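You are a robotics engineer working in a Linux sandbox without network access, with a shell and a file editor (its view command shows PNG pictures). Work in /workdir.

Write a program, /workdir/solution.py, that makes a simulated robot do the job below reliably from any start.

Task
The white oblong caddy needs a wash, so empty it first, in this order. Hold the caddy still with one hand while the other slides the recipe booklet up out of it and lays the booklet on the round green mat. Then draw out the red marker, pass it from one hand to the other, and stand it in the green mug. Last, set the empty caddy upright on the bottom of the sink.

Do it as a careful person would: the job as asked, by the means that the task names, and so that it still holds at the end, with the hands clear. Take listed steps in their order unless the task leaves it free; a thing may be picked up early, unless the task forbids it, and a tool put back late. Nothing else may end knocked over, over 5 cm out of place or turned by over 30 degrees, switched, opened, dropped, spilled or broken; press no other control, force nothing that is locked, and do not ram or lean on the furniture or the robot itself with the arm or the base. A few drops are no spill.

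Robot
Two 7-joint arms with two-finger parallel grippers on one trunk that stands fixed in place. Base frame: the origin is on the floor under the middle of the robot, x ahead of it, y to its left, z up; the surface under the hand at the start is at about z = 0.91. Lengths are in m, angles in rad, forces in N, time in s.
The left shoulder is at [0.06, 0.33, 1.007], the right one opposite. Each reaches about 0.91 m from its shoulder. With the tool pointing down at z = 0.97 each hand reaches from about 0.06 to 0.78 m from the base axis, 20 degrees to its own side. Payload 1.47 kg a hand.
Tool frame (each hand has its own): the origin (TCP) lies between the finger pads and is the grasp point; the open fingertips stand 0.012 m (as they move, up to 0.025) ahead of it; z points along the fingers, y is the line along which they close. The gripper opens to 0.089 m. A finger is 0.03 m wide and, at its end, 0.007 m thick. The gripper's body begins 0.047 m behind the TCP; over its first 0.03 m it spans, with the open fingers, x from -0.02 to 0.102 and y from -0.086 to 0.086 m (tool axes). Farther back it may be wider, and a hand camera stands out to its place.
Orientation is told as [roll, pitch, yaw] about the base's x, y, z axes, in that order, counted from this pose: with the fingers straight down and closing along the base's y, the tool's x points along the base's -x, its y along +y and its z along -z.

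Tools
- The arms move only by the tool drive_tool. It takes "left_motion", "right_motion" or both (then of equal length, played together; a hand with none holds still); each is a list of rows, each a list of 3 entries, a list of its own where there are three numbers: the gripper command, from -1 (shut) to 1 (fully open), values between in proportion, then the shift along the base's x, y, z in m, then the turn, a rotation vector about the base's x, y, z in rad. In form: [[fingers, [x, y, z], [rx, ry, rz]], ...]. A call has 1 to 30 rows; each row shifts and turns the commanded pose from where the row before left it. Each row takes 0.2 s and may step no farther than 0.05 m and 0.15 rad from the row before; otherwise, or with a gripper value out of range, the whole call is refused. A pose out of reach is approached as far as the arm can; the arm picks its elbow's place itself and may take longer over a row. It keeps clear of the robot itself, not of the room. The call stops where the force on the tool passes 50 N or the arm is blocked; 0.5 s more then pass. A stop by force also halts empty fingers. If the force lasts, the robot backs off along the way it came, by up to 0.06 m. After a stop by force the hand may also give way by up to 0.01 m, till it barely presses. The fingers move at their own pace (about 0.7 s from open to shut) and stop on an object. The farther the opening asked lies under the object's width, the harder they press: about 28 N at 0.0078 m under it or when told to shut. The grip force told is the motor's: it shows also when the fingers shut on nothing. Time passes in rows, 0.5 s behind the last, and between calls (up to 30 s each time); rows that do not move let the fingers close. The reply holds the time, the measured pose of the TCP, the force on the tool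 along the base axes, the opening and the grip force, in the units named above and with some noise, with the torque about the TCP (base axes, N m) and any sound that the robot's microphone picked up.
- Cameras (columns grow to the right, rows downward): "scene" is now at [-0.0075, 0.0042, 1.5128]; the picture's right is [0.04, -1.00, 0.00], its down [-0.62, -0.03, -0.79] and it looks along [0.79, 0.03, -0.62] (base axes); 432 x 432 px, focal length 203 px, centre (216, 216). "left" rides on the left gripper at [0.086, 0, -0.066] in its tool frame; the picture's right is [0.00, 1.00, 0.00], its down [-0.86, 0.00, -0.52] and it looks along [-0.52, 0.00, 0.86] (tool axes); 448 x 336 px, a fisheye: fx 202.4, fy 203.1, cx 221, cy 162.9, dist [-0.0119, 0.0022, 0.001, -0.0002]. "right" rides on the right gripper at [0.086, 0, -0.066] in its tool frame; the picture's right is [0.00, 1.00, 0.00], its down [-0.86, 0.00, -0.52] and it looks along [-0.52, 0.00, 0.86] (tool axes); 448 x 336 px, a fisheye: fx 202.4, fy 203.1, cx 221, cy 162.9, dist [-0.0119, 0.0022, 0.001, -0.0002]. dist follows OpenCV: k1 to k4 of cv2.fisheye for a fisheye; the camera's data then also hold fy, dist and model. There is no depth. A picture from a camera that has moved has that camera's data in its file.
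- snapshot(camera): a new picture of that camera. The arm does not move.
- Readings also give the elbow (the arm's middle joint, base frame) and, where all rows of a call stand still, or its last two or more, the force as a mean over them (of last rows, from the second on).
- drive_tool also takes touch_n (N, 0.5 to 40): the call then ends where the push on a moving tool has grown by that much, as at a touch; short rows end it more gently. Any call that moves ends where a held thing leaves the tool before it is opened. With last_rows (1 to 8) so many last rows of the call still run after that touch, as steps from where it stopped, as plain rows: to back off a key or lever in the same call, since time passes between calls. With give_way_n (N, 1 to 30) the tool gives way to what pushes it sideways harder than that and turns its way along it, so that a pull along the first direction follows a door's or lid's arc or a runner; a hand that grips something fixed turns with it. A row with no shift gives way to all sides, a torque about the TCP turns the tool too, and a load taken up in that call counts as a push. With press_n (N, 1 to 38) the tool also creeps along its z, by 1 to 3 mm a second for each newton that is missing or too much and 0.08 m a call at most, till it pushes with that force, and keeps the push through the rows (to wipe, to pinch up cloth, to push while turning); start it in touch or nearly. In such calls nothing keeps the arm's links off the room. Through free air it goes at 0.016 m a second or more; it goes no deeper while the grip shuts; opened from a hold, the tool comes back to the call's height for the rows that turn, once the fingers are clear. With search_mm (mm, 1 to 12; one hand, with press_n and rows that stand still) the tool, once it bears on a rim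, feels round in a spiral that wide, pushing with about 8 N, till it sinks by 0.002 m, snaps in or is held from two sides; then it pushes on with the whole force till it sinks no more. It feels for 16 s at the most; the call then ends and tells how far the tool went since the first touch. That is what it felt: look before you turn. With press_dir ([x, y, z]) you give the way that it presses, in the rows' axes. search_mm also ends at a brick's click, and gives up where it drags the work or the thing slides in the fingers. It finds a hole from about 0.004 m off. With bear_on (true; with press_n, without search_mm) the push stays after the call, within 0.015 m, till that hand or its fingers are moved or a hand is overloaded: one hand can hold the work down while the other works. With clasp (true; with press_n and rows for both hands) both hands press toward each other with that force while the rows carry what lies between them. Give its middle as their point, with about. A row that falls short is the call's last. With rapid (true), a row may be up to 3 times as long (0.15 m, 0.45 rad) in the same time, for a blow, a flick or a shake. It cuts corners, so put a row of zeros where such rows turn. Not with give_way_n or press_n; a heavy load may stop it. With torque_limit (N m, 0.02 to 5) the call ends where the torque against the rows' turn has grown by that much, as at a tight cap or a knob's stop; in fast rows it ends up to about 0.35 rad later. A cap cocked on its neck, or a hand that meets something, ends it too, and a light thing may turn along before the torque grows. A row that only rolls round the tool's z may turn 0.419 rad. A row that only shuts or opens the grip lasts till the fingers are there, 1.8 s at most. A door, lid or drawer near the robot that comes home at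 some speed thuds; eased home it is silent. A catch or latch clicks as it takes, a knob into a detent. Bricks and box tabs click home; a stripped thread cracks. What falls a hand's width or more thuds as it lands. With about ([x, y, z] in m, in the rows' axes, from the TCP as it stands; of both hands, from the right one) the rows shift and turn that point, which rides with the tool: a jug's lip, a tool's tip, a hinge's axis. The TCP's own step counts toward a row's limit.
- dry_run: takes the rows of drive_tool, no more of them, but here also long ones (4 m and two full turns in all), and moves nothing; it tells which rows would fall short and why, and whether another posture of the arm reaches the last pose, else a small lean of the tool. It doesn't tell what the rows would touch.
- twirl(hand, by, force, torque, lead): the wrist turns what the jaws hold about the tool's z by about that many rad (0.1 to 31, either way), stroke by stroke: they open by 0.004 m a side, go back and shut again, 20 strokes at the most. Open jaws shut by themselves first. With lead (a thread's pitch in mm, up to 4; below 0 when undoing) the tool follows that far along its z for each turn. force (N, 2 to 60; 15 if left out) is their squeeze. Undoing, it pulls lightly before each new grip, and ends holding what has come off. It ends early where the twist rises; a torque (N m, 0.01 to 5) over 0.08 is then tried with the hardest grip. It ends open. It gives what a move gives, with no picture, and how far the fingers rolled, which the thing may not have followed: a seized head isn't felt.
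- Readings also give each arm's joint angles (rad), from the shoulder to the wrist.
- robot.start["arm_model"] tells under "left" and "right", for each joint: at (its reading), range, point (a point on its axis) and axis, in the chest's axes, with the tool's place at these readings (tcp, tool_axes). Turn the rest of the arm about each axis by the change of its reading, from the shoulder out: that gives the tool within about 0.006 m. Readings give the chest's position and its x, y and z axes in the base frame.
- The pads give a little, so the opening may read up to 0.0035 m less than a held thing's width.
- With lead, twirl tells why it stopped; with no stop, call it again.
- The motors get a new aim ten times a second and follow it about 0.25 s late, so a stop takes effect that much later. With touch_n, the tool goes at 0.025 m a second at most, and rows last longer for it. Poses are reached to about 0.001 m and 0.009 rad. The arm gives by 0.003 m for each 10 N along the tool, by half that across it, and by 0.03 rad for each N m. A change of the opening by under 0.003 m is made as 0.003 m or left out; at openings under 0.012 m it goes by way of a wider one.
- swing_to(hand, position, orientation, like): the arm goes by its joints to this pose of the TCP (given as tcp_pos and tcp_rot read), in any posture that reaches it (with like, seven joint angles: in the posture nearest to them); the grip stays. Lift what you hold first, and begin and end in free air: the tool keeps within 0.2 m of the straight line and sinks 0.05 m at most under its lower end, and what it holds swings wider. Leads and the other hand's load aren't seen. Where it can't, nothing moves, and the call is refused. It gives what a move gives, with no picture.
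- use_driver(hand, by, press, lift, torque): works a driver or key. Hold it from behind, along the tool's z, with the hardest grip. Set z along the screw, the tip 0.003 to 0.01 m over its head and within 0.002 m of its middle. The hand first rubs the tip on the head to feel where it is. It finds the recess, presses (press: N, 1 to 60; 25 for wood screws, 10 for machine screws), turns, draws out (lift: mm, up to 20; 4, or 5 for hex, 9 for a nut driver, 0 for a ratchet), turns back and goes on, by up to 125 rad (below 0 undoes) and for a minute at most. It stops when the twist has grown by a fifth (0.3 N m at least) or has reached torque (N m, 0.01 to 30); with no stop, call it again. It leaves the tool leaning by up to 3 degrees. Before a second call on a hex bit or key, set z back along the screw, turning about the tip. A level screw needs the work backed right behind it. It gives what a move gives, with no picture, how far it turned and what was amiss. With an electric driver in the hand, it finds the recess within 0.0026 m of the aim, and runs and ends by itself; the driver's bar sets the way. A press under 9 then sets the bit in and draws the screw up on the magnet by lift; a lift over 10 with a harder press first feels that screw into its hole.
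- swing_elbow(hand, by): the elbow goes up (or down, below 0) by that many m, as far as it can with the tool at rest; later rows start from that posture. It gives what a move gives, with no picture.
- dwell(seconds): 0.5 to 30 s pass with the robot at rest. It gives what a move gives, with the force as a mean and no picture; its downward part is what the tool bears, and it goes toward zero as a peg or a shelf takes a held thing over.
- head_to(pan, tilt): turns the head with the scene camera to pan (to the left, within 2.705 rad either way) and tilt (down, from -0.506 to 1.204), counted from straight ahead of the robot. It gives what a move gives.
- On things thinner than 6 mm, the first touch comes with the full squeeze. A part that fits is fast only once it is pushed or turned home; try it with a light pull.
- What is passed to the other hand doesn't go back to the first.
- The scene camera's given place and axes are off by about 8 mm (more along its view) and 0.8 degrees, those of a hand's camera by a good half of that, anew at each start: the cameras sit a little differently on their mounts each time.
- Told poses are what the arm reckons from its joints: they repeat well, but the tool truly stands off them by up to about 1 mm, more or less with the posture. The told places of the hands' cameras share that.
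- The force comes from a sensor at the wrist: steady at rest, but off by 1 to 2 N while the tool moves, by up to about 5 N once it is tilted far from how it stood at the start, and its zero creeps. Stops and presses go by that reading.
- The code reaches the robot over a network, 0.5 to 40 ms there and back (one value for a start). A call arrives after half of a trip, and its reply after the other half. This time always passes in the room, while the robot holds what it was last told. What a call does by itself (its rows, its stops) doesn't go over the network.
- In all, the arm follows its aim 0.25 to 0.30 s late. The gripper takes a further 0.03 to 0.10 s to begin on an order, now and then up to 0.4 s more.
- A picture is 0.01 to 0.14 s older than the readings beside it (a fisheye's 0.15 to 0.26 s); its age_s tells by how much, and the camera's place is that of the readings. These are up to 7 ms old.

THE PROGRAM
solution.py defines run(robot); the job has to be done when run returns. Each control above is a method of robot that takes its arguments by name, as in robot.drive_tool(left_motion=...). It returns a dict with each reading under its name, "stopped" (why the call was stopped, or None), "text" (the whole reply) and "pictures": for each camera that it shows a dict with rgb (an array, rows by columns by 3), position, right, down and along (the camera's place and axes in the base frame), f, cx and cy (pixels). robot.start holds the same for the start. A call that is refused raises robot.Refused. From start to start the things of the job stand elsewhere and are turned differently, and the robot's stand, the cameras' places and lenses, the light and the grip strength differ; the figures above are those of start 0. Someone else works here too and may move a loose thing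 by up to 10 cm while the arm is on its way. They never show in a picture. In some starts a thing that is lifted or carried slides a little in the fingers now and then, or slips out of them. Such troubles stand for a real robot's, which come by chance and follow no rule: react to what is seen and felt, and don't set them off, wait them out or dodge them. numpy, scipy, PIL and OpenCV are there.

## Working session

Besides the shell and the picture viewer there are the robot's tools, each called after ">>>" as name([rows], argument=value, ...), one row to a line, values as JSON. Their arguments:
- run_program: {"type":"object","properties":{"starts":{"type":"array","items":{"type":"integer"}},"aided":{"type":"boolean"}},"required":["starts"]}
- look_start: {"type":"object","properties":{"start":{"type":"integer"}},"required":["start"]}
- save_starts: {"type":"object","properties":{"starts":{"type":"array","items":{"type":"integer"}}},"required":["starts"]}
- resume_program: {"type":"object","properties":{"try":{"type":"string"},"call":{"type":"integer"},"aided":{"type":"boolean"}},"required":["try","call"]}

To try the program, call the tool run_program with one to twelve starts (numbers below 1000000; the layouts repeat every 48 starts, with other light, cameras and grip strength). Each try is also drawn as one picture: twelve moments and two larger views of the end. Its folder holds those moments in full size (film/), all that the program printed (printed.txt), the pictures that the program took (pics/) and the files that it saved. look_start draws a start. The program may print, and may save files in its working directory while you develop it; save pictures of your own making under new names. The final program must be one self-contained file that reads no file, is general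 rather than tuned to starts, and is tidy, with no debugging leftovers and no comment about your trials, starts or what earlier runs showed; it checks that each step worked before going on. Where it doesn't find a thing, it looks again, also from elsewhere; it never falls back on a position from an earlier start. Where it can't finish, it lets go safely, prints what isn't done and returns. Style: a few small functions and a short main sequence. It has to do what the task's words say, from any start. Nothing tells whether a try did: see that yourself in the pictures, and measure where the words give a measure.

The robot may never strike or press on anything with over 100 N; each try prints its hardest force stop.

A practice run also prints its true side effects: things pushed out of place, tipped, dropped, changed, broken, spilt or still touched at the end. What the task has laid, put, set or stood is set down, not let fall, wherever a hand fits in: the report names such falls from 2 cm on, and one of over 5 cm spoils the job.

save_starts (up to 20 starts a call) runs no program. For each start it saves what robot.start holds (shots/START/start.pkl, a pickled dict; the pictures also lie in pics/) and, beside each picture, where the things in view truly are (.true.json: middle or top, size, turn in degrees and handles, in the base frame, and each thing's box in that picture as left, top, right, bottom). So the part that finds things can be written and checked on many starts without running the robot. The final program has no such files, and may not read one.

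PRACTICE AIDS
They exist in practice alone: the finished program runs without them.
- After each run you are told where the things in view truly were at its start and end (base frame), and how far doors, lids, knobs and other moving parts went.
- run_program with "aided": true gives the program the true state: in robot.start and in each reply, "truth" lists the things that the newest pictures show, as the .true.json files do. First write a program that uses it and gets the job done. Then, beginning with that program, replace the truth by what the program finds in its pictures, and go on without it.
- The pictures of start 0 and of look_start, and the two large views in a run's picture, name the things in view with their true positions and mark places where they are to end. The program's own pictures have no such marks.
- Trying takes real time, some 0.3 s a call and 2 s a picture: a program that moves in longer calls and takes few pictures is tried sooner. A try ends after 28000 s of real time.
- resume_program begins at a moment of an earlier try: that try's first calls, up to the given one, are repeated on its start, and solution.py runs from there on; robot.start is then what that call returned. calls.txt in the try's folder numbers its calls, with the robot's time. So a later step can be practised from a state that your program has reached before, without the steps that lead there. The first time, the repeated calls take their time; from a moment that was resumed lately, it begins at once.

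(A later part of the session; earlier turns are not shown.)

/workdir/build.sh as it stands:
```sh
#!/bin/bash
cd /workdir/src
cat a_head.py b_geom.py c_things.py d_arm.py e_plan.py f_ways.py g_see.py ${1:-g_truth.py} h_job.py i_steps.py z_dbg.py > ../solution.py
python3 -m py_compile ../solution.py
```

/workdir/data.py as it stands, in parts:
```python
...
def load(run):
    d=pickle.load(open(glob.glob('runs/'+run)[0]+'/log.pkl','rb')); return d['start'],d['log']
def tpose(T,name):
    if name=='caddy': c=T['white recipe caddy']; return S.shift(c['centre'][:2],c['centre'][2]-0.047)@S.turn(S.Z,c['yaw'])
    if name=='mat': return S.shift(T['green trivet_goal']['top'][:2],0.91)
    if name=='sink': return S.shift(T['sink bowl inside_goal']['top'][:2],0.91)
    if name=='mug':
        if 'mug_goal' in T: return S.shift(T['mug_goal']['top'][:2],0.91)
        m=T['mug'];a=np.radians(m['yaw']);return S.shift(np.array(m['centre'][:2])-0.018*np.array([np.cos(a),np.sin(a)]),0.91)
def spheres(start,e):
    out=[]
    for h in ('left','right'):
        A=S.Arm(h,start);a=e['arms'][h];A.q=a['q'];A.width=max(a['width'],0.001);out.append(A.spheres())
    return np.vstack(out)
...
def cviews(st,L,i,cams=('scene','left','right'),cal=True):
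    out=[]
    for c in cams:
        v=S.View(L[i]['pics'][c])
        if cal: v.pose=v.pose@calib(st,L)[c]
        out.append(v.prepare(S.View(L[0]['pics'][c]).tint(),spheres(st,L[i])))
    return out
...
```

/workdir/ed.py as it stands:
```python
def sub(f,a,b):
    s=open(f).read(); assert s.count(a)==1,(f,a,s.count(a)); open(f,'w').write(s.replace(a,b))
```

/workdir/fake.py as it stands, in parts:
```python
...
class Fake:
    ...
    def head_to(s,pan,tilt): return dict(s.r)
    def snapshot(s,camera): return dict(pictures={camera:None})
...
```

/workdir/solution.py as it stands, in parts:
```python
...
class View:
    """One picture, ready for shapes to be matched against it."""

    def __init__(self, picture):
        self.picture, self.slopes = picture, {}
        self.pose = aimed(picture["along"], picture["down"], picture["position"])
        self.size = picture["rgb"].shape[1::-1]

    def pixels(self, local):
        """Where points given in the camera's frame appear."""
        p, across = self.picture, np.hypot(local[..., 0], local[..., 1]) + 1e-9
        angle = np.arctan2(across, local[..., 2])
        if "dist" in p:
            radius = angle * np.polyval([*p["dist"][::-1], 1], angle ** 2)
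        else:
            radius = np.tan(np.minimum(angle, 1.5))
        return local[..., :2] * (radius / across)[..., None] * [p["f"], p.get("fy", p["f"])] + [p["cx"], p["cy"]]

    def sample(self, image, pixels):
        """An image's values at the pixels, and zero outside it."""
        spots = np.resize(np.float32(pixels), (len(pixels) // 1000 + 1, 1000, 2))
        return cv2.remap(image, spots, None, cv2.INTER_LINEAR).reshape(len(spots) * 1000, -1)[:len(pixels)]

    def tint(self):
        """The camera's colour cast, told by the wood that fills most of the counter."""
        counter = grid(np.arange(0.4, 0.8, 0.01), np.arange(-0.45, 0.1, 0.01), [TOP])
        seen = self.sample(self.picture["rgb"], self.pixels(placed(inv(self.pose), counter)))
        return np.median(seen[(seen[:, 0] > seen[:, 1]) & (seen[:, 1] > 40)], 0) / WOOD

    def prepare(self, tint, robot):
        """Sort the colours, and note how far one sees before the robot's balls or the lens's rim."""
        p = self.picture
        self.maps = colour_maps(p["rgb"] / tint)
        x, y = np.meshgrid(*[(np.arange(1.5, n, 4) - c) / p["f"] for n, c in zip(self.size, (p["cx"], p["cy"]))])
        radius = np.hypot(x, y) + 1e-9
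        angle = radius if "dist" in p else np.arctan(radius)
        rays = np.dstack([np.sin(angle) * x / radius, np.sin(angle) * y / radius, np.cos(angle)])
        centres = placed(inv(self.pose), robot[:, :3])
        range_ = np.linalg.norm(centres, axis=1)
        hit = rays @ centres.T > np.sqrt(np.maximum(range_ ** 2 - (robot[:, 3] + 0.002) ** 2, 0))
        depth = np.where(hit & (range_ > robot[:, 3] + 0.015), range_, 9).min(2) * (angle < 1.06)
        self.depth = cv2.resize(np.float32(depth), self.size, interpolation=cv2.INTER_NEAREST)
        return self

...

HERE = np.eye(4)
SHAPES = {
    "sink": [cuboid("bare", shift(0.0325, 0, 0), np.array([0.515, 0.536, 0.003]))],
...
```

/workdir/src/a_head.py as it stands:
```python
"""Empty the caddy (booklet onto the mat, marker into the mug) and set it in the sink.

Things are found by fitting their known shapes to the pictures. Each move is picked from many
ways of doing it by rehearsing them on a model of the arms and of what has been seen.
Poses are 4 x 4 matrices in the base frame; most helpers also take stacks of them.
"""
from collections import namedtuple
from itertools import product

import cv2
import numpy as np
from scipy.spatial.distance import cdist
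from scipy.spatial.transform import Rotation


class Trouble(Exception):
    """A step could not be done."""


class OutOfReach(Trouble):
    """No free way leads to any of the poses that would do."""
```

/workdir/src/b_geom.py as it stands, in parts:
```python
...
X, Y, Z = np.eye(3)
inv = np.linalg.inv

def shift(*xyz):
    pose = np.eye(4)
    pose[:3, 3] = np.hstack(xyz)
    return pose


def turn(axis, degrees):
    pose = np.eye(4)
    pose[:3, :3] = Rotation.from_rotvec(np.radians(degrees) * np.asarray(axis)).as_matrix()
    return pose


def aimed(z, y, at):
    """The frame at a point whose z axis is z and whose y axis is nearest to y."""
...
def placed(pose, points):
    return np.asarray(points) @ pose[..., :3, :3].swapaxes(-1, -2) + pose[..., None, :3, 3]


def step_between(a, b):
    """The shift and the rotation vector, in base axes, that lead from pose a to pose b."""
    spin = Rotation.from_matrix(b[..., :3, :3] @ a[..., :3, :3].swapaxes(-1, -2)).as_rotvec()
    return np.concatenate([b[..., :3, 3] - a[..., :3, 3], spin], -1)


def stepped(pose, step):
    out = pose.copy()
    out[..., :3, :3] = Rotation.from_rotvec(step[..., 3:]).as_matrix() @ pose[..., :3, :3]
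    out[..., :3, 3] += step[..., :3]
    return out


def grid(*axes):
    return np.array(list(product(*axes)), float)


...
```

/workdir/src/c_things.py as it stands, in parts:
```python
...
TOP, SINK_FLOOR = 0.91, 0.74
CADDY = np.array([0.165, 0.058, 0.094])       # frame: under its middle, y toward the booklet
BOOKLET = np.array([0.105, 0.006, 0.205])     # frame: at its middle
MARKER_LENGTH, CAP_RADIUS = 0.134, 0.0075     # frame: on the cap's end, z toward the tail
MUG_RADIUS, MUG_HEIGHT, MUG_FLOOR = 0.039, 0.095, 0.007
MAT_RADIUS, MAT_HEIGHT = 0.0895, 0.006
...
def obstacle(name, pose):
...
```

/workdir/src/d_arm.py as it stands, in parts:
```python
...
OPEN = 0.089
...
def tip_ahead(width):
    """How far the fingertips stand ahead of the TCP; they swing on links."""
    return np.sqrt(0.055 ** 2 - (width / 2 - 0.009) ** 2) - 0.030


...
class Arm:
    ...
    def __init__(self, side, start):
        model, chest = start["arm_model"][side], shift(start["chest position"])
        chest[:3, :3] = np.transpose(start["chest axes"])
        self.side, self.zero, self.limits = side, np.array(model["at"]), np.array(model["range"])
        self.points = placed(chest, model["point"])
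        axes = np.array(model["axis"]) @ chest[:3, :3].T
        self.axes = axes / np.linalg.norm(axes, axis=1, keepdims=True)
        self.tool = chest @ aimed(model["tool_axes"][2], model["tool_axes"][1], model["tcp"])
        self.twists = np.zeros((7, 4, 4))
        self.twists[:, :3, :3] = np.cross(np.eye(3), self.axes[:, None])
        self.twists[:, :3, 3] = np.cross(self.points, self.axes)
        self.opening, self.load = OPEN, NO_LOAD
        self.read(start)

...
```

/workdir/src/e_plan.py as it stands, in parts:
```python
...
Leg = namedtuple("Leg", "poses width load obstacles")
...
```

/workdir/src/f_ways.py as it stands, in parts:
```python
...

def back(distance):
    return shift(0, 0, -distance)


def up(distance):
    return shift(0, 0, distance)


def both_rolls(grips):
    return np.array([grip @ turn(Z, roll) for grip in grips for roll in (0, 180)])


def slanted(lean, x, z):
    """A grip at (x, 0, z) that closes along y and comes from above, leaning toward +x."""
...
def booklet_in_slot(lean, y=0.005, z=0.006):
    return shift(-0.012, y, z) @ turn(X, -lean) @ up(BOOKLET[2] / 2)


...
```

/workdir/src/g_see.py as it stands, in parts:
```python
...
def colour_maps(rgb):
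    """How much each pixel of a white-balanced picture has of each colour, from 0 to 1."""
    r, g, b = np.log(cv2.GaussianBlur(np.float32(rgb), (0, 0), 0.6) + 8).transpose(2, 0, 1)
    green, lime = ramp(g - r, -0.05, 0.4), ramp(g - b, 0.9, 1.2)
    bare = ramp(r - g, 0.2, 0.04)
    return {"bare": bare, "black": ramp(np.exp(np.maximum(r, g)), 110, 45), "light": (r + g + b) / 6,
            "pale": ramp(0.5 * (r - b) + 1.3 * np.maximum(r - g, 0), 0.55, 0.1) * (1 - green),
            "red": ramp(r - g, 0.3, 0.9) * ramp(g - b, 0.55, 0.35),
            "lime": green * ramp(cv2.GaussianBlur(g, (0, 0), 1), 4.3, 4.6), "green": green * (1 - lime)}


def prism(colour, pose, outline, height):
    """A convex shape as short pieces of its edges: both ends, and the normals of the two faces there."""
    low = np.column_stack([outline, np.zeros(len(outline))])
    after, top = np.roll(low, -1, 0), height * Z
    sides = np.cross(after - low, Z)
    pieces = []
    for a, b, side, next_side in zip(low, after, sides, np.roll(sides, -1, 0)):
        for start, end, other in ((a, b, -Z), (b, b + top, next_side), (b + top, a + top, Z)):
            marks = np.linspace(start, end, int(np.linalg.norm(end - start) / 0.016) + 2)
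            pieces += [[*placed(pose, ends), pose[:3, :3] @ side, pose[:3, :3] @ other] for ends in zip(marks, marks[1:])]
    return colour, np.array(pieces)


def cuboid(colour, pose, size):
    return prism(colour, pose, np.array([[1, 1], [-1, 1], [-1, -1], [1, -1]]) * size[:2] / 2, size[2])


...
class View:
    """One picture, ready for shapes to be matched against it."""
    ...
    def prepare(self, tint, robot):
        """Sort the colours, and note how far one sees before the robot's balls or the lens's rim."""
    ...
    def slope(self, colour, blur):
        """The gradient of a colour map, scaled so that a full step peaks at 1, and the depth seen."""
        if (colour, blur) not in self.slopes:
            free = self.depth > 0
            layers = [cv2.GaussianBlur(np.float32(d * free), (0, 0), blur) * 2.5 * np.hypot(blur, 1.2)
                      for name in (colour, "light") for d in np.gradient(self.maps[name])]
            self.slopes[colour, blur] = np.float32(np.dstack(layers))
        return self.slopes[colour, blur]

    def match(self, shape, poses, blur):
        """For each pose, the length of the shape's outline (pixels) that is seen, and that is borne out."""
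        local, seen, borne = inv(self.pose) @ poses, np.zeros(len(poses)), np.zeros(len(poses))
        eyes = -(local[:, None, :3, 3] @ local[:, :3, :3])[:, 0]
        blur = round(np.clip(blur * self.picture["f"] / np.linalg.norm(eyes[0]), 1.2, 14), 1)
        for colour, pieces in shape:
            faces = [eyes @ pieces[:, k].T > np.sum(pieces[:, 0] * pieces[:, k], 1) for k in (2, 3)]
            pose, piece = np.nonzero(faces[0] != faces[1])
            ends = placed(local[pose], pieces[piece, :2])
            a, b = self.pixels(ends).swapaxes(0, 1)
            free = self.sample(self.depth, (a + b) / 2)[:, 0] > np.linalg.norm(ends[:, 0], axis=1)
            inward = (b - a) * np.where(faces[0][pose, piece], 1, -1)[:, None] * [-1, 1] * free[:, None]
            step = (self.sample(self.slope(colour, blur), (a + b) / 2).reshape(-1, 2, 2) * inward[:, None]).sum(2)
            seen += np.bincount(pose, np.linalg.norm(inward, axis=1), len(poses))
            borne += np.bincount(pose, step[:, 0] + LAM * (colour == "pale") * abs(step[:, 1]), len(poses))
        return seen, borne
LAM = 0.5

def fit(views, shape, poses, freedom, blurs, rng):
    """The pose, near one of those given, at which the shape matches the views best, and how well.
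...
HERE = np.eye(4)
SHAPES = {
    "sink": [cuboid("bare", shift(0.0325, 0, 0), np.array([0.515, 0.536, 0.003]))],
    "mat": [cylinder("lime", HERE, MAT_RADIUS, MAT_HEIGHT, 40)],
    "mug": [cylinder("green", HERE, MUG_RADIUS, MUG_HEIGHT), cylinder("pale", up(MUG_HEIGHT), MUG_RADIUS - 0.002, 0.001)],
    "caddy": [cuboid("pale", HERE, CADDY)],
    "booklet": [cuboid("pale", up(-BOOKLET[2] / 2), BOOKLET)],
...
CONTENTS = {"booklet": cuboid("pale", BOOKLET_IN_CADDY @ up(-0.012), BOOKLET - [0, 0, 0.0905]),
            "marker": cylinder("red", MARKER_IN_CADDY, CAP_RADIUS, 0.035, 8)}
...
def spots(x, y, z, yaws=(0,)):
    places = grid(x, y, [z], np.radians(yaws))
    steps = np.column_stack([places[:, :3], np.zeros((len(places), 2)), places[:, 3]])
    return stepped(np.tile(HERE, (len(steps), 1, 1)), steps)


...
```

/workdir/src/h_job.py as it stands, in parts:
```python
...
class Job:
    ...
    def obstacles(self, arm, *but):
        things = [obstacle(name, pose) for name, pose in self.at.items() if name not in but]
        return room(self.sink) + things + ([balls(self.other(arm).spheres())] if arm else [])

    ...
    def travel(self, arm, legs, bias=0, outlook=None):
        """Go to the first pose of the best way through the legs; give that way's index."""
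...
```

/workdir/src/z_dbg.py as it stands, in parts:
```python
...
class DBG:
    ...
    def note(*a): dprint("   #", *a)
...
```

View /workdir/v/a.png

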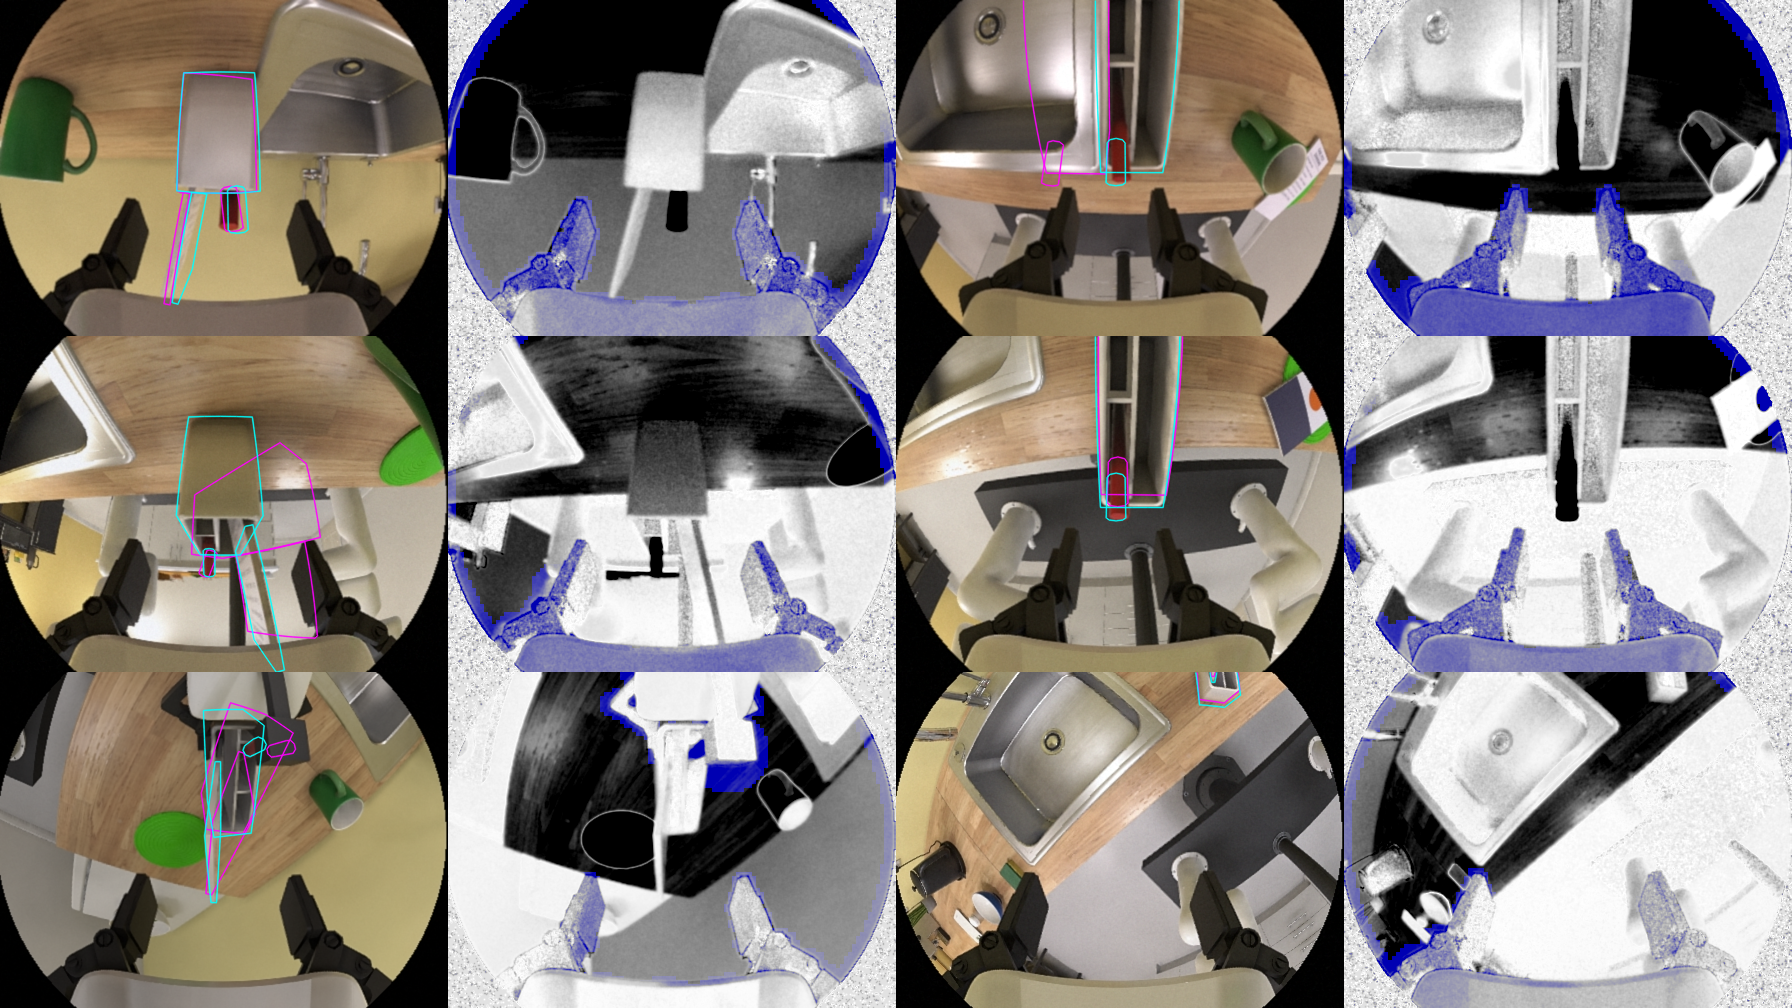

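```bash
cd /workdir; python3 - <<'E'
from ed import sub
f='src/g_see.py'
sub(f,'"light": (r + g + b) / 6,','"shade": -(r + g + b) / 3,')
sub(f,'(colour, "light")','(colour, "shade")')
sub(f,'step[:, 0] + LAM * (colour == "pale") * abs(step[:, 1])','W.get(colour, 1) * step[:, 0] + (colour == "pale") * (LAM * np.minimum(abs(step[:, 1]), CAP * np.linalg.norm(inward, axis=1)) + MU * np.maximum(-step[:, 0], 0))')
sub(f,'LAM = 0.5','LAM = 0.3; MU = 1.0; CAP = 1.0; W = {"red": 2.5, "shade": 0.6}')
sub(f,'"caddy": [cuboid("pale", HERE, CADDY)],','''"caddy": [cuboid("pale", HERE, CADDY)] + [cuboid("shade", shift(x, y, CADDY[2]), np.array([length, 0.0245, 0]))
                                              for x, y, length in ((0, 0.0138, 0.159), (-0.044, -0.0138, 0.071), (0.037, -0.0138, 0.085))],''')
sub(f,'''        for start, end, other in ((a, b, -Z), (b, b + top, next_side), (b + top, a + top, Z)):
''','''        edges = ((a, b, -Z), (b, b + top, next_side), (b + top, a + top, Z)) if height else ((b, a, Z),)
        for start, end, other in edges:
''')
sub(f,'sides = np.cross(after - low, Z)','sides = np.cross(after - low, Z) * height')
sub(f,'MUG_RADIUS - 0.002, 0.001)','MUG_RADIUS - 0.002, 0)')
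sub(f,'''    return colour, np.array(pieces)''','''    return colour, np.array(pieces)''')
E
./build.sh; cat > mk.py <<'E'
from data import *
cases=[]
for run in sorted(glob.glob('runs/009*')):
    st,L=load(run[5:]);inside=['booklet','marker']
    for i,e in enumerate(L):
        tag=e['tag']
        if tag=='booklet out':inside=['marker']
        if tag=='marker out':inside=[]
        if not(tag in('survey','locate caddy','caddy set') or tag=='locate marker' and inside):continue
        t=tpose(e['truth'],'caddy');h=min((1,2),key=lambda h:np.linalg.norm(e['arms'][('','left','right')[h]]['pose'][:3,3]-t[:3,3]))
        cases.append((run[14:]+'/'+str(i),t,list(inside),h,[(v.picture,v.pose,S.View(L[0]['pics'][c]).tint()) for v,c in zip(cviews(st,L,i),('scene','left','right'))],spheres(st,e)))
pickle.dump(cases,open('cases.pkl','wb'));print(len(cases))
E
cat > t5.py <<'E'
from data import *
import sys
cases=pickle.load(open('cases.pkl','rb'));rng=np.random.default_rng(0)
for var in sys.argv[1:]:
    S.LAM,S.MU,S.CAP,S.W['red'],S.W['shade']=eval(var);E=[]
    for name,t,inside,h,P,sp in cases:
        V=[]
        for p,pose,tint in P: v=S.View(p);v.pose=pose;V.append(v.prepare(tint,sp))
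        shape=S.SHAPES['caddy']+[S.CONTENTS[k] for k in inside]
        r=np.arange(-.075,.076,.025);c=t@S.spots(r+.009,r-.008,0,range(-100,81,24));row=[]
        for vs in ([V[h]],V):
            p,q,s=S.fit(vs,shape,c,S.SWIVEL,(0.014,0.008,0.004,0.002),rng);d=S.step_between(t,p);row.append(np.linalg.norm(d[:2])*1000+abs(d[5])*60)
        E.append(row)
    E=np.array(E);print(var,np.percentile(E,[50,90],axis=0).T.round(1).ravel(),[[f'{c[0]}:{e:.0f}' for c,e in zip(cases,E[:,k]) if e>10] for k in(0,1)],flush=True)
E
export OMP_NUM_THREADS=1 OPENBLAS_NUM_THREADS=1; python3 mk.py; time (python3 t5.py 0.3,1,1,2.5,0.6 > f0.txt & python3 t5.py 0.6,1,0.5,2.5,0.6 > f1.txt; wait); cat f0.txt f1.txt
```

```text
68
0.3,1,1,2.5,0.6 [3.4 6.7 3.1 5.9] [['26/0:10', '26/1:28', '3/1:95', '9/10:52', '9/20:69'], []]
0.6,1,0.5,2.5,0.6 [3.4 6.7 3.1 5.7] [['26/1:26', '3/1:94', '9/10:52', '9/20:49'], []]
real	2m42.202s
user	4m52.694s
sys	0m17.956s
```

```bash
cd /workdir; cp -r src src_v1; cat > src/g_see.py <<'E'
# ---------------------------------------------------------------- matching shapes to pictures

WOOD = np.array([172.0, 140.0, 100.0])        # the counter's colour in white light
WEIGHTS = {"red": 2.5, "shade": 0.6}          # how much an edge of that colour tells, if not 1


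def ramp(value, zero, one):
    return np.clip((value - zero) / (one - zero), 0, 1)


def colour_maps(rgb):
    """How much each pixel of a white-balanced picture has of each colour."""
    r, g, b = np.log(cv2.GaussianBlur(np.float32(rgb), (0, 0), 0.6) + 8).transpose(2, 0, 1)
    green, bright = ramp(g - r, -0.05, 0.4), ramp(g, 4.3, 4.6) * ramp(g - b, 0.6, 0.9)
    return {"bare": ramp(r - g, 0.2, 0.04), "black": ramp(np.exp(np.maximum(r, g)), 110, 45),
            "pale": ramp(0.5 * (r - b) + 1.3 * np.maximum(r - g, 0), 0.55, 0.1) * ramp(g - r, 0.4, 0.1),
            "red": ramp(r - g, 0.3, 0.9) * ramp(g - b, 0.55, 0.35), "shade": -(r + g + b) / 3,
            "lime": green * bright, "green": green * (1 - bright * ramp(g - b, 0.9, 1.2))}


def prism(colour, pose, outline, height):
    """A convex part as short pieces of its edges: both ends, and the normals of the two faces there."""
    low = np.column_stack([outline, np.zeros(len(outline))])
    after, top = np.roll(low, -1, 0), height * Z
    sides, pieces = np.cross(after - low, top), []
    for a, b, side, next_side in zip(low, after, sides, np.roll(sides, -1, 0)):
        edges = [(b + top, a + top, Z), (a, b, -Z), (b, b + top, next_side)]
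        for start, end, other in edges if height else edges[:1]:
            marks = np.linspace(start, end, int(np.linalg.norm(end - start) / 0.016) + 2)
            pieces += [[*ends, side, other] for ends in zip(marks, marks[1:])]
    return moved(pose, [(colour, np.array(pieces))])


def moved(pose, shape):
    return [(colour, pieces @ pose[:3, :3].T + np.outer([1, 1, 0, 0], pose[:3, 3])) for colour, pieces in shape]


def cuboid(colour, pose, size):
    return prism(colour, pose, np.array([[1, 1], [-1, 1], [-1, -1], [1, -1]]) * size[:2] / 2, size[2])


def cylinder(colour, pose, radius, height, sides=24):
    angles = np.arange(sides) * 2 * np.pi / sides
    return prism(colour, pose, radius * np.column_stack([np.cos(angles), np.sin(angles)]), height)


SHAPES = {
    "sink": cuboid("bare", shift(0.0325, 0, 0), np.array([0.515, 0.536, 0.003])),
    "mat": cylinder("lime", HERE, MAT_RADIUS, MAT_HEIGHT, 40),
    "mug": cylinder("green", HERE, MUG_RADIUS, MUG_HEIGHT) + cylinder("pale", up(MUG_HEIGHT), MUG_RADIUS - 0.002, 0),
    "caddy": sum((cuboid("shade", shift(x, y, CADDY[2]), np.array([length, 0.0245, 0]))
                  for x, y, length in ((0, SLOT, 0.159), (-0.044, -SLOT, 0.071), (0.037, -SLOT, 0.085))),
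                 cuboid("pale", HERE, CADDY)),
    "booklet": cuboid("pale", up(-BOOKLET[2] / 2), BOOKLET),
    "marker": cylinder("red", HERE, CAP_RADIUS - 0.0005, MARKER_LENGTH, 8),
}


class View:
    """One picture, ready for shapes to be matched against it."""

    def __init__(self, picture, mount=HERE):
        self.picture, self.slopes = picture, {}
        self.pose = aimed(picture["along"], picture["down"], picture["position"]) @ mount
        self.size = picture["rgb"].shape[1::-1]

    def pixels(self, local):
        """Where points given in the camera's frame appear."""
        p, across = self.picture, np.hypot(local[..., 0], local[..., 1]) + 1e-9
        angle = np.arctan2(across, local[..., 2])
        if "dist" in p:
            radius = angle * np.polyval([*p["dist"][::-1], 1], angle ** 2)
        else:
            radius = np.tan(np.minimum(angle, 1.5))
        return local[..., :2] * (radius / across)[..., None] * [p["f"], p.get("fy", p["f"])] + [p["cx"], p["cy"]]

    @staticmethod
    def sample(image, pixels):
        """An image's values at the pixels, and zero outside it."""
        spots = np.resize(np.float32(pixels), (len(pixels) // 1000 + 1, 1000, 2))
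        return cv2.remap(image, spots, None, cv2.INTER_LINEAR).reshape(len(spots) * 1000, -1)[:len(pixels)]

    def tint(self):
        """The camera's colour cast, told by the wood that fills most of the counter."""
        counter = grid(np.arange(0.4, 0.8, 0.01), np.arange(-0.45, 0.1, 0.01), [TOP])
        seen = self.sample(self.picture["rgb"], self.pixels(placed(inv(self.pose), counter)))
        return np.median(seen[seen[:, 0] > 1.1 * seen[:, 1]], 0) / WOOD

    def prepare(self, tint, robot):
        """Sort the colours, and note how far one sees before the robot's balls or the lens's rim."""
        p = self.picture
        self.maps = colour_maps(p["rgb"] / tint)
        x, y = np.meshgrid(*[(np.arange(1.5, n, 4) - c) / p["f"] for n, c in zip(self.size, (p["cx"], p["cy"]))])
        radius = np.hypot(x, y) + 1e-9
        angle = radius if "dist" in p else np.arctan(radius)
        rays = np.dstack([np.sin(angle) * x / radius, np.sin(angle) * y / radius, np.cos(angle)])
        centres, radii = placed(inv(self.pose), robot[:, :3]), robot[:, 3]
        far = np.linalg.norm(centres, axis=1)
        hit = (rays @ centres.T > np.sqrt(np.maximum(far ** 2 - (radii + 0.002) ** 2, 0))) & (far > radii + 0.015)
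        depth = np.where(hit, far, 9).min(2) * (angle < 1.06)
        self.depth = cv2.resize(np.float32(depth), self.size, interpolation=cv2.INTER_NEAREST)
        return self

    def colour_at(self, colour, points):
        """Which points are in sight, and how much of the colour there is near those."""
        local = placed(inv(self.pose), points)
        pixels = self.pixels(local)
        seen = self.sample(self.depth, pixels)[:, 0] > np.linalg.norm(local, axis=1)
        near = cv2.blur(cv2.dilate(self.maps[colour], np.ones((5, 5))), (5, 5))
        return seen, seen * self.sample(near, pixels)[:, 0]

    def slope(self, colour, blur):
        """Gradients (down, right) of a colour and of shade, scaled so that a full step peaks at 1."""
        if (colour, blur) not in self.slopes:
            layers = [d * (self.depth > 0) for name in (colour, "shade") for d in np.gradient(self.maps[name])]
            scale = 2.5 * float(np.hypot(blur, 1.2))
            self.slopes[colour, blur] = scale * cv2.GaussianBlur(np.float32(np.dstack(layers)), (0, 0), blur)
        return self.slopes[colour, blur]

    def match(self, shape, poses, blur):
        """For each pose, how much of the shape's outline (pixels) is in sight, and how much is borne out."""
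        local, seen, borne = inv(self.pose) @ poses, np.zeros(len(poses)), np.zeros(len(poses))
        eyes = -(local[:, None, :3, 3] @ local[:, :3, :3])[:, 0]
        blur = np.clip(blur * self.picture["f"] / np.median(np.linalg.norm(eyes, axis=1)), 1.2, 14)
        blur = 1.2 ** round(np.log(blur) / np.log(1.2))
        for colour, pieces in shape:
            faces = [eyes @ pieces[:, k].T > np.sum(pieces[:, 0] * pieces[:, k], 1) for k in (2, 3)]
            pose, piece = np.nonzero(faces[0] != faces[1])
            ends = placed(local[pose], pieces[piece, :2])
            a, b = self.pixels(ends).swapaxes(0, 1)
            free = self.sample(self.depth, (a + b) / 2)[:, 0] > np.linalg.norm(ends[:, 0], axis=1)
            inward = (b - a) * [-1, 1] * (free * np.where(faces[0][pose, piece], 1, -1))[:, None]
            length = np.linalg.norm(inward, axis=1)
            step, shade = np.einsum("nmk,nk->mn", self.sample(self.slope(colour, blur), (a + b) / 2).reshape(-1, 2, 2), inward)
            if colour == "pale":
                step = np.maximum(step, 0) + np.minimum(0.4 * abs(shade), 0.3 * length)
            seen += np.bincount(pose, length, len(poses))
            borne += np.bincount(pose, WEIGHTS.get(colour, 1) * step, len(poses))
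        return seen, borne


Fit = namedtuple("Fit", "pose score support")
PROBES = np.array([[0, 0, 0], [0.05, 0, 0], [0, 0, 0.08]])


def apart(poses, pose):
    return np.linalg.norm(placed(poses, PROBES) - placed(pose, PROBES), axis=-1).mean(-1)


def fit(views, shape, poses, freedom, rng, before=None, blur=0.014):
    """The pose, near one of those given, at which the shape matches the views best.

    freedom tells how freely it may shift and turn along its own axes. What the views leave open
    stays as it was before, or else as low as it can.
    """
    def rate(poses, blur):
        seen, borne = np.sum([view.match(shape, poses, blur) for view in views], 0)
        change = 0.01 if before is None else np.minimum(apart(poses, before), 0.01)
        return borne - 0.12 * seen - 3000 * change - 150 * (poses[:, 2, 3] - TOP), borne / (seen + 20)
    order = np.argsort(-rate(poses, blur)[0])[:400]
    cells = np.round(placed(poses[order], PROBES[1:]).reshape(-1, 6) / 0.05)
    poses = poses[order[np.sort(np.unique(cells, axis=0, return_index=True)[1])]]
    for count, share in ((12, 1), (6, 0.55), (3, 0.28), (2, 0.14)):
        poses = poses[:count]
        for spread in (0.6, 0.35, 0.2):
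            steps = rng.normal(0, spread * share * blur, (len(poses), 40, 6)) * freedom
            steps[:, 0] = 0
            tries = np.repeat(poses, 40, 0) @ stepped(HERE, steps.reshape(-1, 6))
            scores = rate(tries, share * blur)[0].reshape(-1, 40)
            poses = tries[(scores.argmax(1) + 40 * np.arange(len(poses)))[np.argsort(-scores.max(1))]]
    return Fit(poses[0], *np.ravel(rate(poses[:1], 0.004)))


def mount_error(view, shape, pose, freedom, blur, rng):
    """How a camera sits off its told place, from where it shows a shape whose pose is known."""
    tries = pose @ stepped(HERE, grid(*[np.linspace(-0.012, 0.012, 7)] * 3, [0], [0], [0]))
    seen = fit([view], shape, tries, freedom, rng, blur=blur).pose
    DBG.note("mount", np.round(step_between(pose, seen) * 1000, 1))
    return inv(view.pose) @ pose @ inv(seen) @ view.pose


def finger_shape(width):
    half, tip = width / 2, tip_ahead(width) - 0.003
    side = np.array([[half, tip - 0.034], [half + 0.009, tip - 0.034], [half + 0.006, tip], [half, tip]])
    finger = prism("black", aimed(X, Z, (-0.015, 0, 0)), side, 0.03)
    return moved(shift(0.001, 0, 0), finger + moved(turn(Z, 180), finger))


E
cat > src/h_find.py <<'E'
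# ---------------------------------------------------------------- finding the things

CAMERAS = ("scene", "left", "right")
SLIDES, SWIVELS = np.array([1, 1, 0, 0, 0, 0]), np.array([1, 1, 0, 0, 0, 14])
PIVOTS, TUMBLES = np.array([1, 0, 1, 0, 12, 0]), np.array([0.7, 0.7, 0.7, 10, 10, 10])
LEAST_SUPPORT = {"sink": 0.2, "mat": 0.25, "mug": 0.2, "caddy": 0.2, "booklet": 0.2, "marker": 0.2}


def look(job):
    """A new view from each camera."""
    robot, views = np.vstack([arm.spheres(loaded=False) for arm in job.arms]), []
    for camera in CAMERAS:
        view = View(DBG.pic(job, camera, job.robot.snapshot(camera=camera))["pictures"][camera], job.mounts[camera])
        if camera not in job.tints:
            job.tints[camera] = view.tint()
        views.append(view.prepare(job.tints[camera], robot))
    return views


def showing(views, colour, points, count):
    """Those of the points that show the colour best in the views."""
    seen, shown = np.sum([view.colour_at(colour, points) for view in views], 0)
    order = np.argsort(-(shown + 0.3 * (len(views) - seen)))
    return points[order[shown[order] > 0.5][:count]]


def spread(points, turns):
    return np.array([shift(point) for point in points]).reshape(-1, 1, 4, 4) @ np.array(turns)


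def guesses(job, views, name, within):
    """Stacks of poses that the thing may be near, each with how freely those may vary."""
    if name == "sink":
        return [(spread(grid(np.arange(0.3, 0.9, 0.03), np.arange(-0.1, 0.7, 0.03), [TOP]), [HERE]), SLIDES)]
    floor = job.floor()
    if name in job.at:
        floor = floor[np.linalg.norm(floor[:, :2] - job.at[name][:2, 3], axis=1) < within]
    counter, yaws = floor[floor[:, 2] == TOP], [turn(Z, yaw) for yaw in range(0, 360, 24)]
    if name in ("mat", "mug"):
        return [(spread(counter, [HERE]), SLIDES)]
    if name == "caddy":
        bowl = floor[(floor[:, 2] < TOP) & (not job.stowed)][::2]
        return [(spread(showing(views, "pale", part + 0.05 * Z, 200) - 0.05 * Z, yaws), SWIVELS) for part in (counter, bowl)]
    if name == "marker":
        space = (floor[:, None] + np.arange(0.007, 0.32, 0.012)[:, None] * Z).reshape(-1, 3)
        lies = [turn(Z, yaw) @ turn(Y, tilt) @ back(depth)
                for yaw, tilt, depth in product(range(0, 360, 30), (90, 120, 150), (0.015, 0.067))]
        return [(spread(showing(views, "red", space[space[:, 2] < TOP + 0.2], 40), lies), TUMBLES * [1, 1, 1, 1, 1, 0])]
    slot = [job.at["caddy"] @ booklet_in_slot(x, lean) for x, lean in product((-0.02, 0, 0.02), (-11, 11))]
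    flat = spread(showing(views, "pale", floor + 0.006 * Z, 200), [yaw @ turn(X, 90) for yaw in yaws[:8]])
    aslant = [spread(showing(views, "pale", counter + height * Z, 40), [yaw @ turn(X, tilt) @ turn(Y, roll) for yaw in yaws])
              for height, tilt, roll in ((0.035, 70, 0), (0.06, 55, 0), (0.085, 35, 0), (0.045, 35, 90))]
    return [(np.array(slot), TUMBLES / 2), (flat, TUMBLES * [1.4, 0.4, 1.4, 0.3, 1, 0.3]), (np.concatenate(aslant), TUMBLES)]


def sticking_out(shape, pose, caddy):
    """The shape without the pieces that would lie inside the caddy."""
    inside = obstacle("caddy", caddy)
    return [(colour, pieces[inside(placed(pose, pieces[:, 0])) > 0]) for colour, pieces in shape]


def shape_of(job, name, pose):
    if name == "caddy":
        contents = [sticking_out(moved(at, SHAPES[thing]), HERE, HERE) for thing, at in job.stowed.items()]
        return sum(contents, SHAPES[name])
    return sticking_out(SHAPES[name], pose, job.at["caddy"]) if name == "booklet" else SHAPES[name]


def search(job, views, name):
    """The thing's pose as the views show it, looked for near its last place first; or None."""
    before = job.at.get(name)
    for within in (0.14, 2) if name in job.at else (2,):
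        stacks = [(poses.reshape(-1, 4, 4), freedom) for poses, freedom in guesses(job, views, name, within)]
        if name in job.at:
            stacks.append((before[None], stacks[0][1]))
        fits = [fit(views, shape_of(job, name, poses[0]), poses, freedom, job.rng, before) for poses, freedom in stacks if len(poses)]
        best = max(fits, key=lambda found: found.score, default=None)
        DBG.found(job, name, within, fits, best)
        if best and best.support > LEAST_SUPPORT[name]:
            return best.pose
    return None


def locate(job, name, views=None):
    """Find the thing anew, looking again from elsewhere where need be."""
    pose = search(job, views or look(job), name)
    for target in ([job.at[name][:3, 3]] if name in job.at else []) + [(0.6, -0.25, TOP), (0.6, 0.2, TOP)]:
        if pose is None:
            look_from_elsewhere(job, target)
            pose = search(job, look(job), name)
    if pose is None:
        raise Trouble(f"the {name} is not to be seen")
    job.note(name, pose)


def look_from_elsewhere(job, target):
    heading = np.arctan2(target[1], target[0]) + job.rng.uniform(-0.15, 0.15)
    job.robot.head_to(pan=float(heading), tilt=0.75)
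    for arm in job.arms:
        if not arm.engaged:
            eyes = np.array([*target[:2], TOP]) + job.rng.uniform((-0.3, -0.1 * arm.sign, 0.25), (0, 0.3 * arm.sign, 0.42), (8, 3)) if False else (
                np.array([*target[:2], TOP]) + job.rng.uniform((-0.3, 0, 0.25), (0, 0.3, 0.42), (8, 3)) * [1, arm.sign, 1])
            with suppress(OutOfReach):
                watch(job, arm, eyes, target)


def watch(job, arm, eyes, target):
    """Bring the hand's camera to one of these places, aimed at the target."""
    poses = np.array([aimed(target - eye, Y, eye) @ turn(Z, roll) @ inv(CAMERA_IN_HAND)
                      for eye, roll in product(eyes, range(0, 360, 45))])
    job.travel(arm, [Leg(poses, arm.width if arm.holds else OPEN, arm.load, job.obstacles(arm))])


def park(job, arm):
    watch(job, arm, grid((0.22, 0.28), (0.24 * arm.sign, 0.31 * arm.sign), [1.36]), np.array([0.58, 0.1 * arm.sign - 0.03, TOP]))


def notice_changes(job, views, but=()):
    """Find anew those things on the counter that are plainly no longer where they were."""
    for name in ("mat", "mug", "caddy"):
        if name in job.at and name not in but:
            seen, borne = np.sum([view.match(shape_of(job, name, None), job.at[name][None], 0.005) for view in views], 0)
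            DBG.note("check", name, round(seen[0]), round(borne[0] / (seen[0] + 1), 2))
            if borne < LEAST_SUPPORT[name] * (seen - 50) and (pose := search(job, views, name)) is not None:
                job.note(name, pose)


def measure_in_hand(job, arm, views):
    """See how the held thing sits between the fingers by now."""
    before = arm.pose @ arm.held
    found = fit(views, SHAPES[arm.holds], before[None], PIVOTS, job.rng, before, 0.01)
    DBG.found(job, arm.holds, 0, [found], found)
    if found.support > LEAST_SUPPORT[arm.holds]:
        arm.hold(arm.holds, found.pose)


def survey(job):
    """Move the hands out of the way, calibrate the cameras and find everything."""
    job.robot.head_to(pan=0.0, tilt=0.75)
    for arm in job.arms:
        park(job, arm)
    for arm, view in zip(job.arms, look(job)[1:]):
        view.depth[:] = 9
        job.mounts[arm.side] = mount_error(view, finger_shape(arm.width), arm.pose, np.array([1, 1, 1, 0, 0, 0]), 0.003, job.rng)
    views = look(job)
    for name in ("sink", "caddy", "mat", "mug"):
        locate(job, name, views)
    middle = shift(0.6, 0, TOP)
    scene = sum((moved(inv(middle) @ job.at[name], shape_of(job, name, None)) for name in ("sink", "caddy", "mat", "mug")), [])
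    job.mounts["scene"] = mount_error(views[0], scene, middle, np.array([1, 1, 1, 2, 2, 2]), 0.01, job.rng)


E
python3 - <<'E'
from ed import sub
sub('src/h_find.py','''            eyes = np.array([*target[:2], TOP]) + job.rng.uniform((-0.3, -0.1 * arm.sign, 0.25), (0, 0.3 * arm.sign, 0.42), (8, 3)) if False else (
                np.array([*target[:2], TOP]) + job.rng.uniform((-0.3, 0, 0.25), (0, 0.3, 0.42), (8, 3)) * [1, arm.sign, 1])
''','''            eyes = [*target[:2], TOP] + job.rng.uniform((-0.3, 0, 0.25), (0, 0.3, 0.42), (8, 3)) * [1, arm.sign, 1]
''')
sub('src/a_head.py','from itertools','from contextlib import suppress\nfrom itertools')
sub('src/b_geom.py','inv = np.linalg.inv','HERE = np.eye(4)\ninv = np.linalg.inv')
sub('src/b_geom.py','''    out = pose.copy()
''','''    out = np.broadcast_to(pose, step.shape[:-1] + (4, 4)).copy()
''')
sub('src/b_geom.py','''def turn(axis''','''def up(distance):
    return shift(0, 0, distance)


def back(distance):
    return shift(0, 0, -distance)


def turn(axis''')
sub('src/f_ways.py','''def back(distance):
    return shift(0, 0, -distance)


def up(distance):
    return shift(0, 0, distance)


''','')
E
sed -n '/^def booklet_in_slot/,/^HOLDS/p' src/f_ways.py
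```

```text
def booklet_in_slot(lean, y=0.005, z=0.006):
    return shift(-0.012, y, z) @ turn(X, -lean) @ up(BOOKLET[2] / 2)


HOLDS = both_rolls(slanted(end * lean, end * 0.062, z)
```

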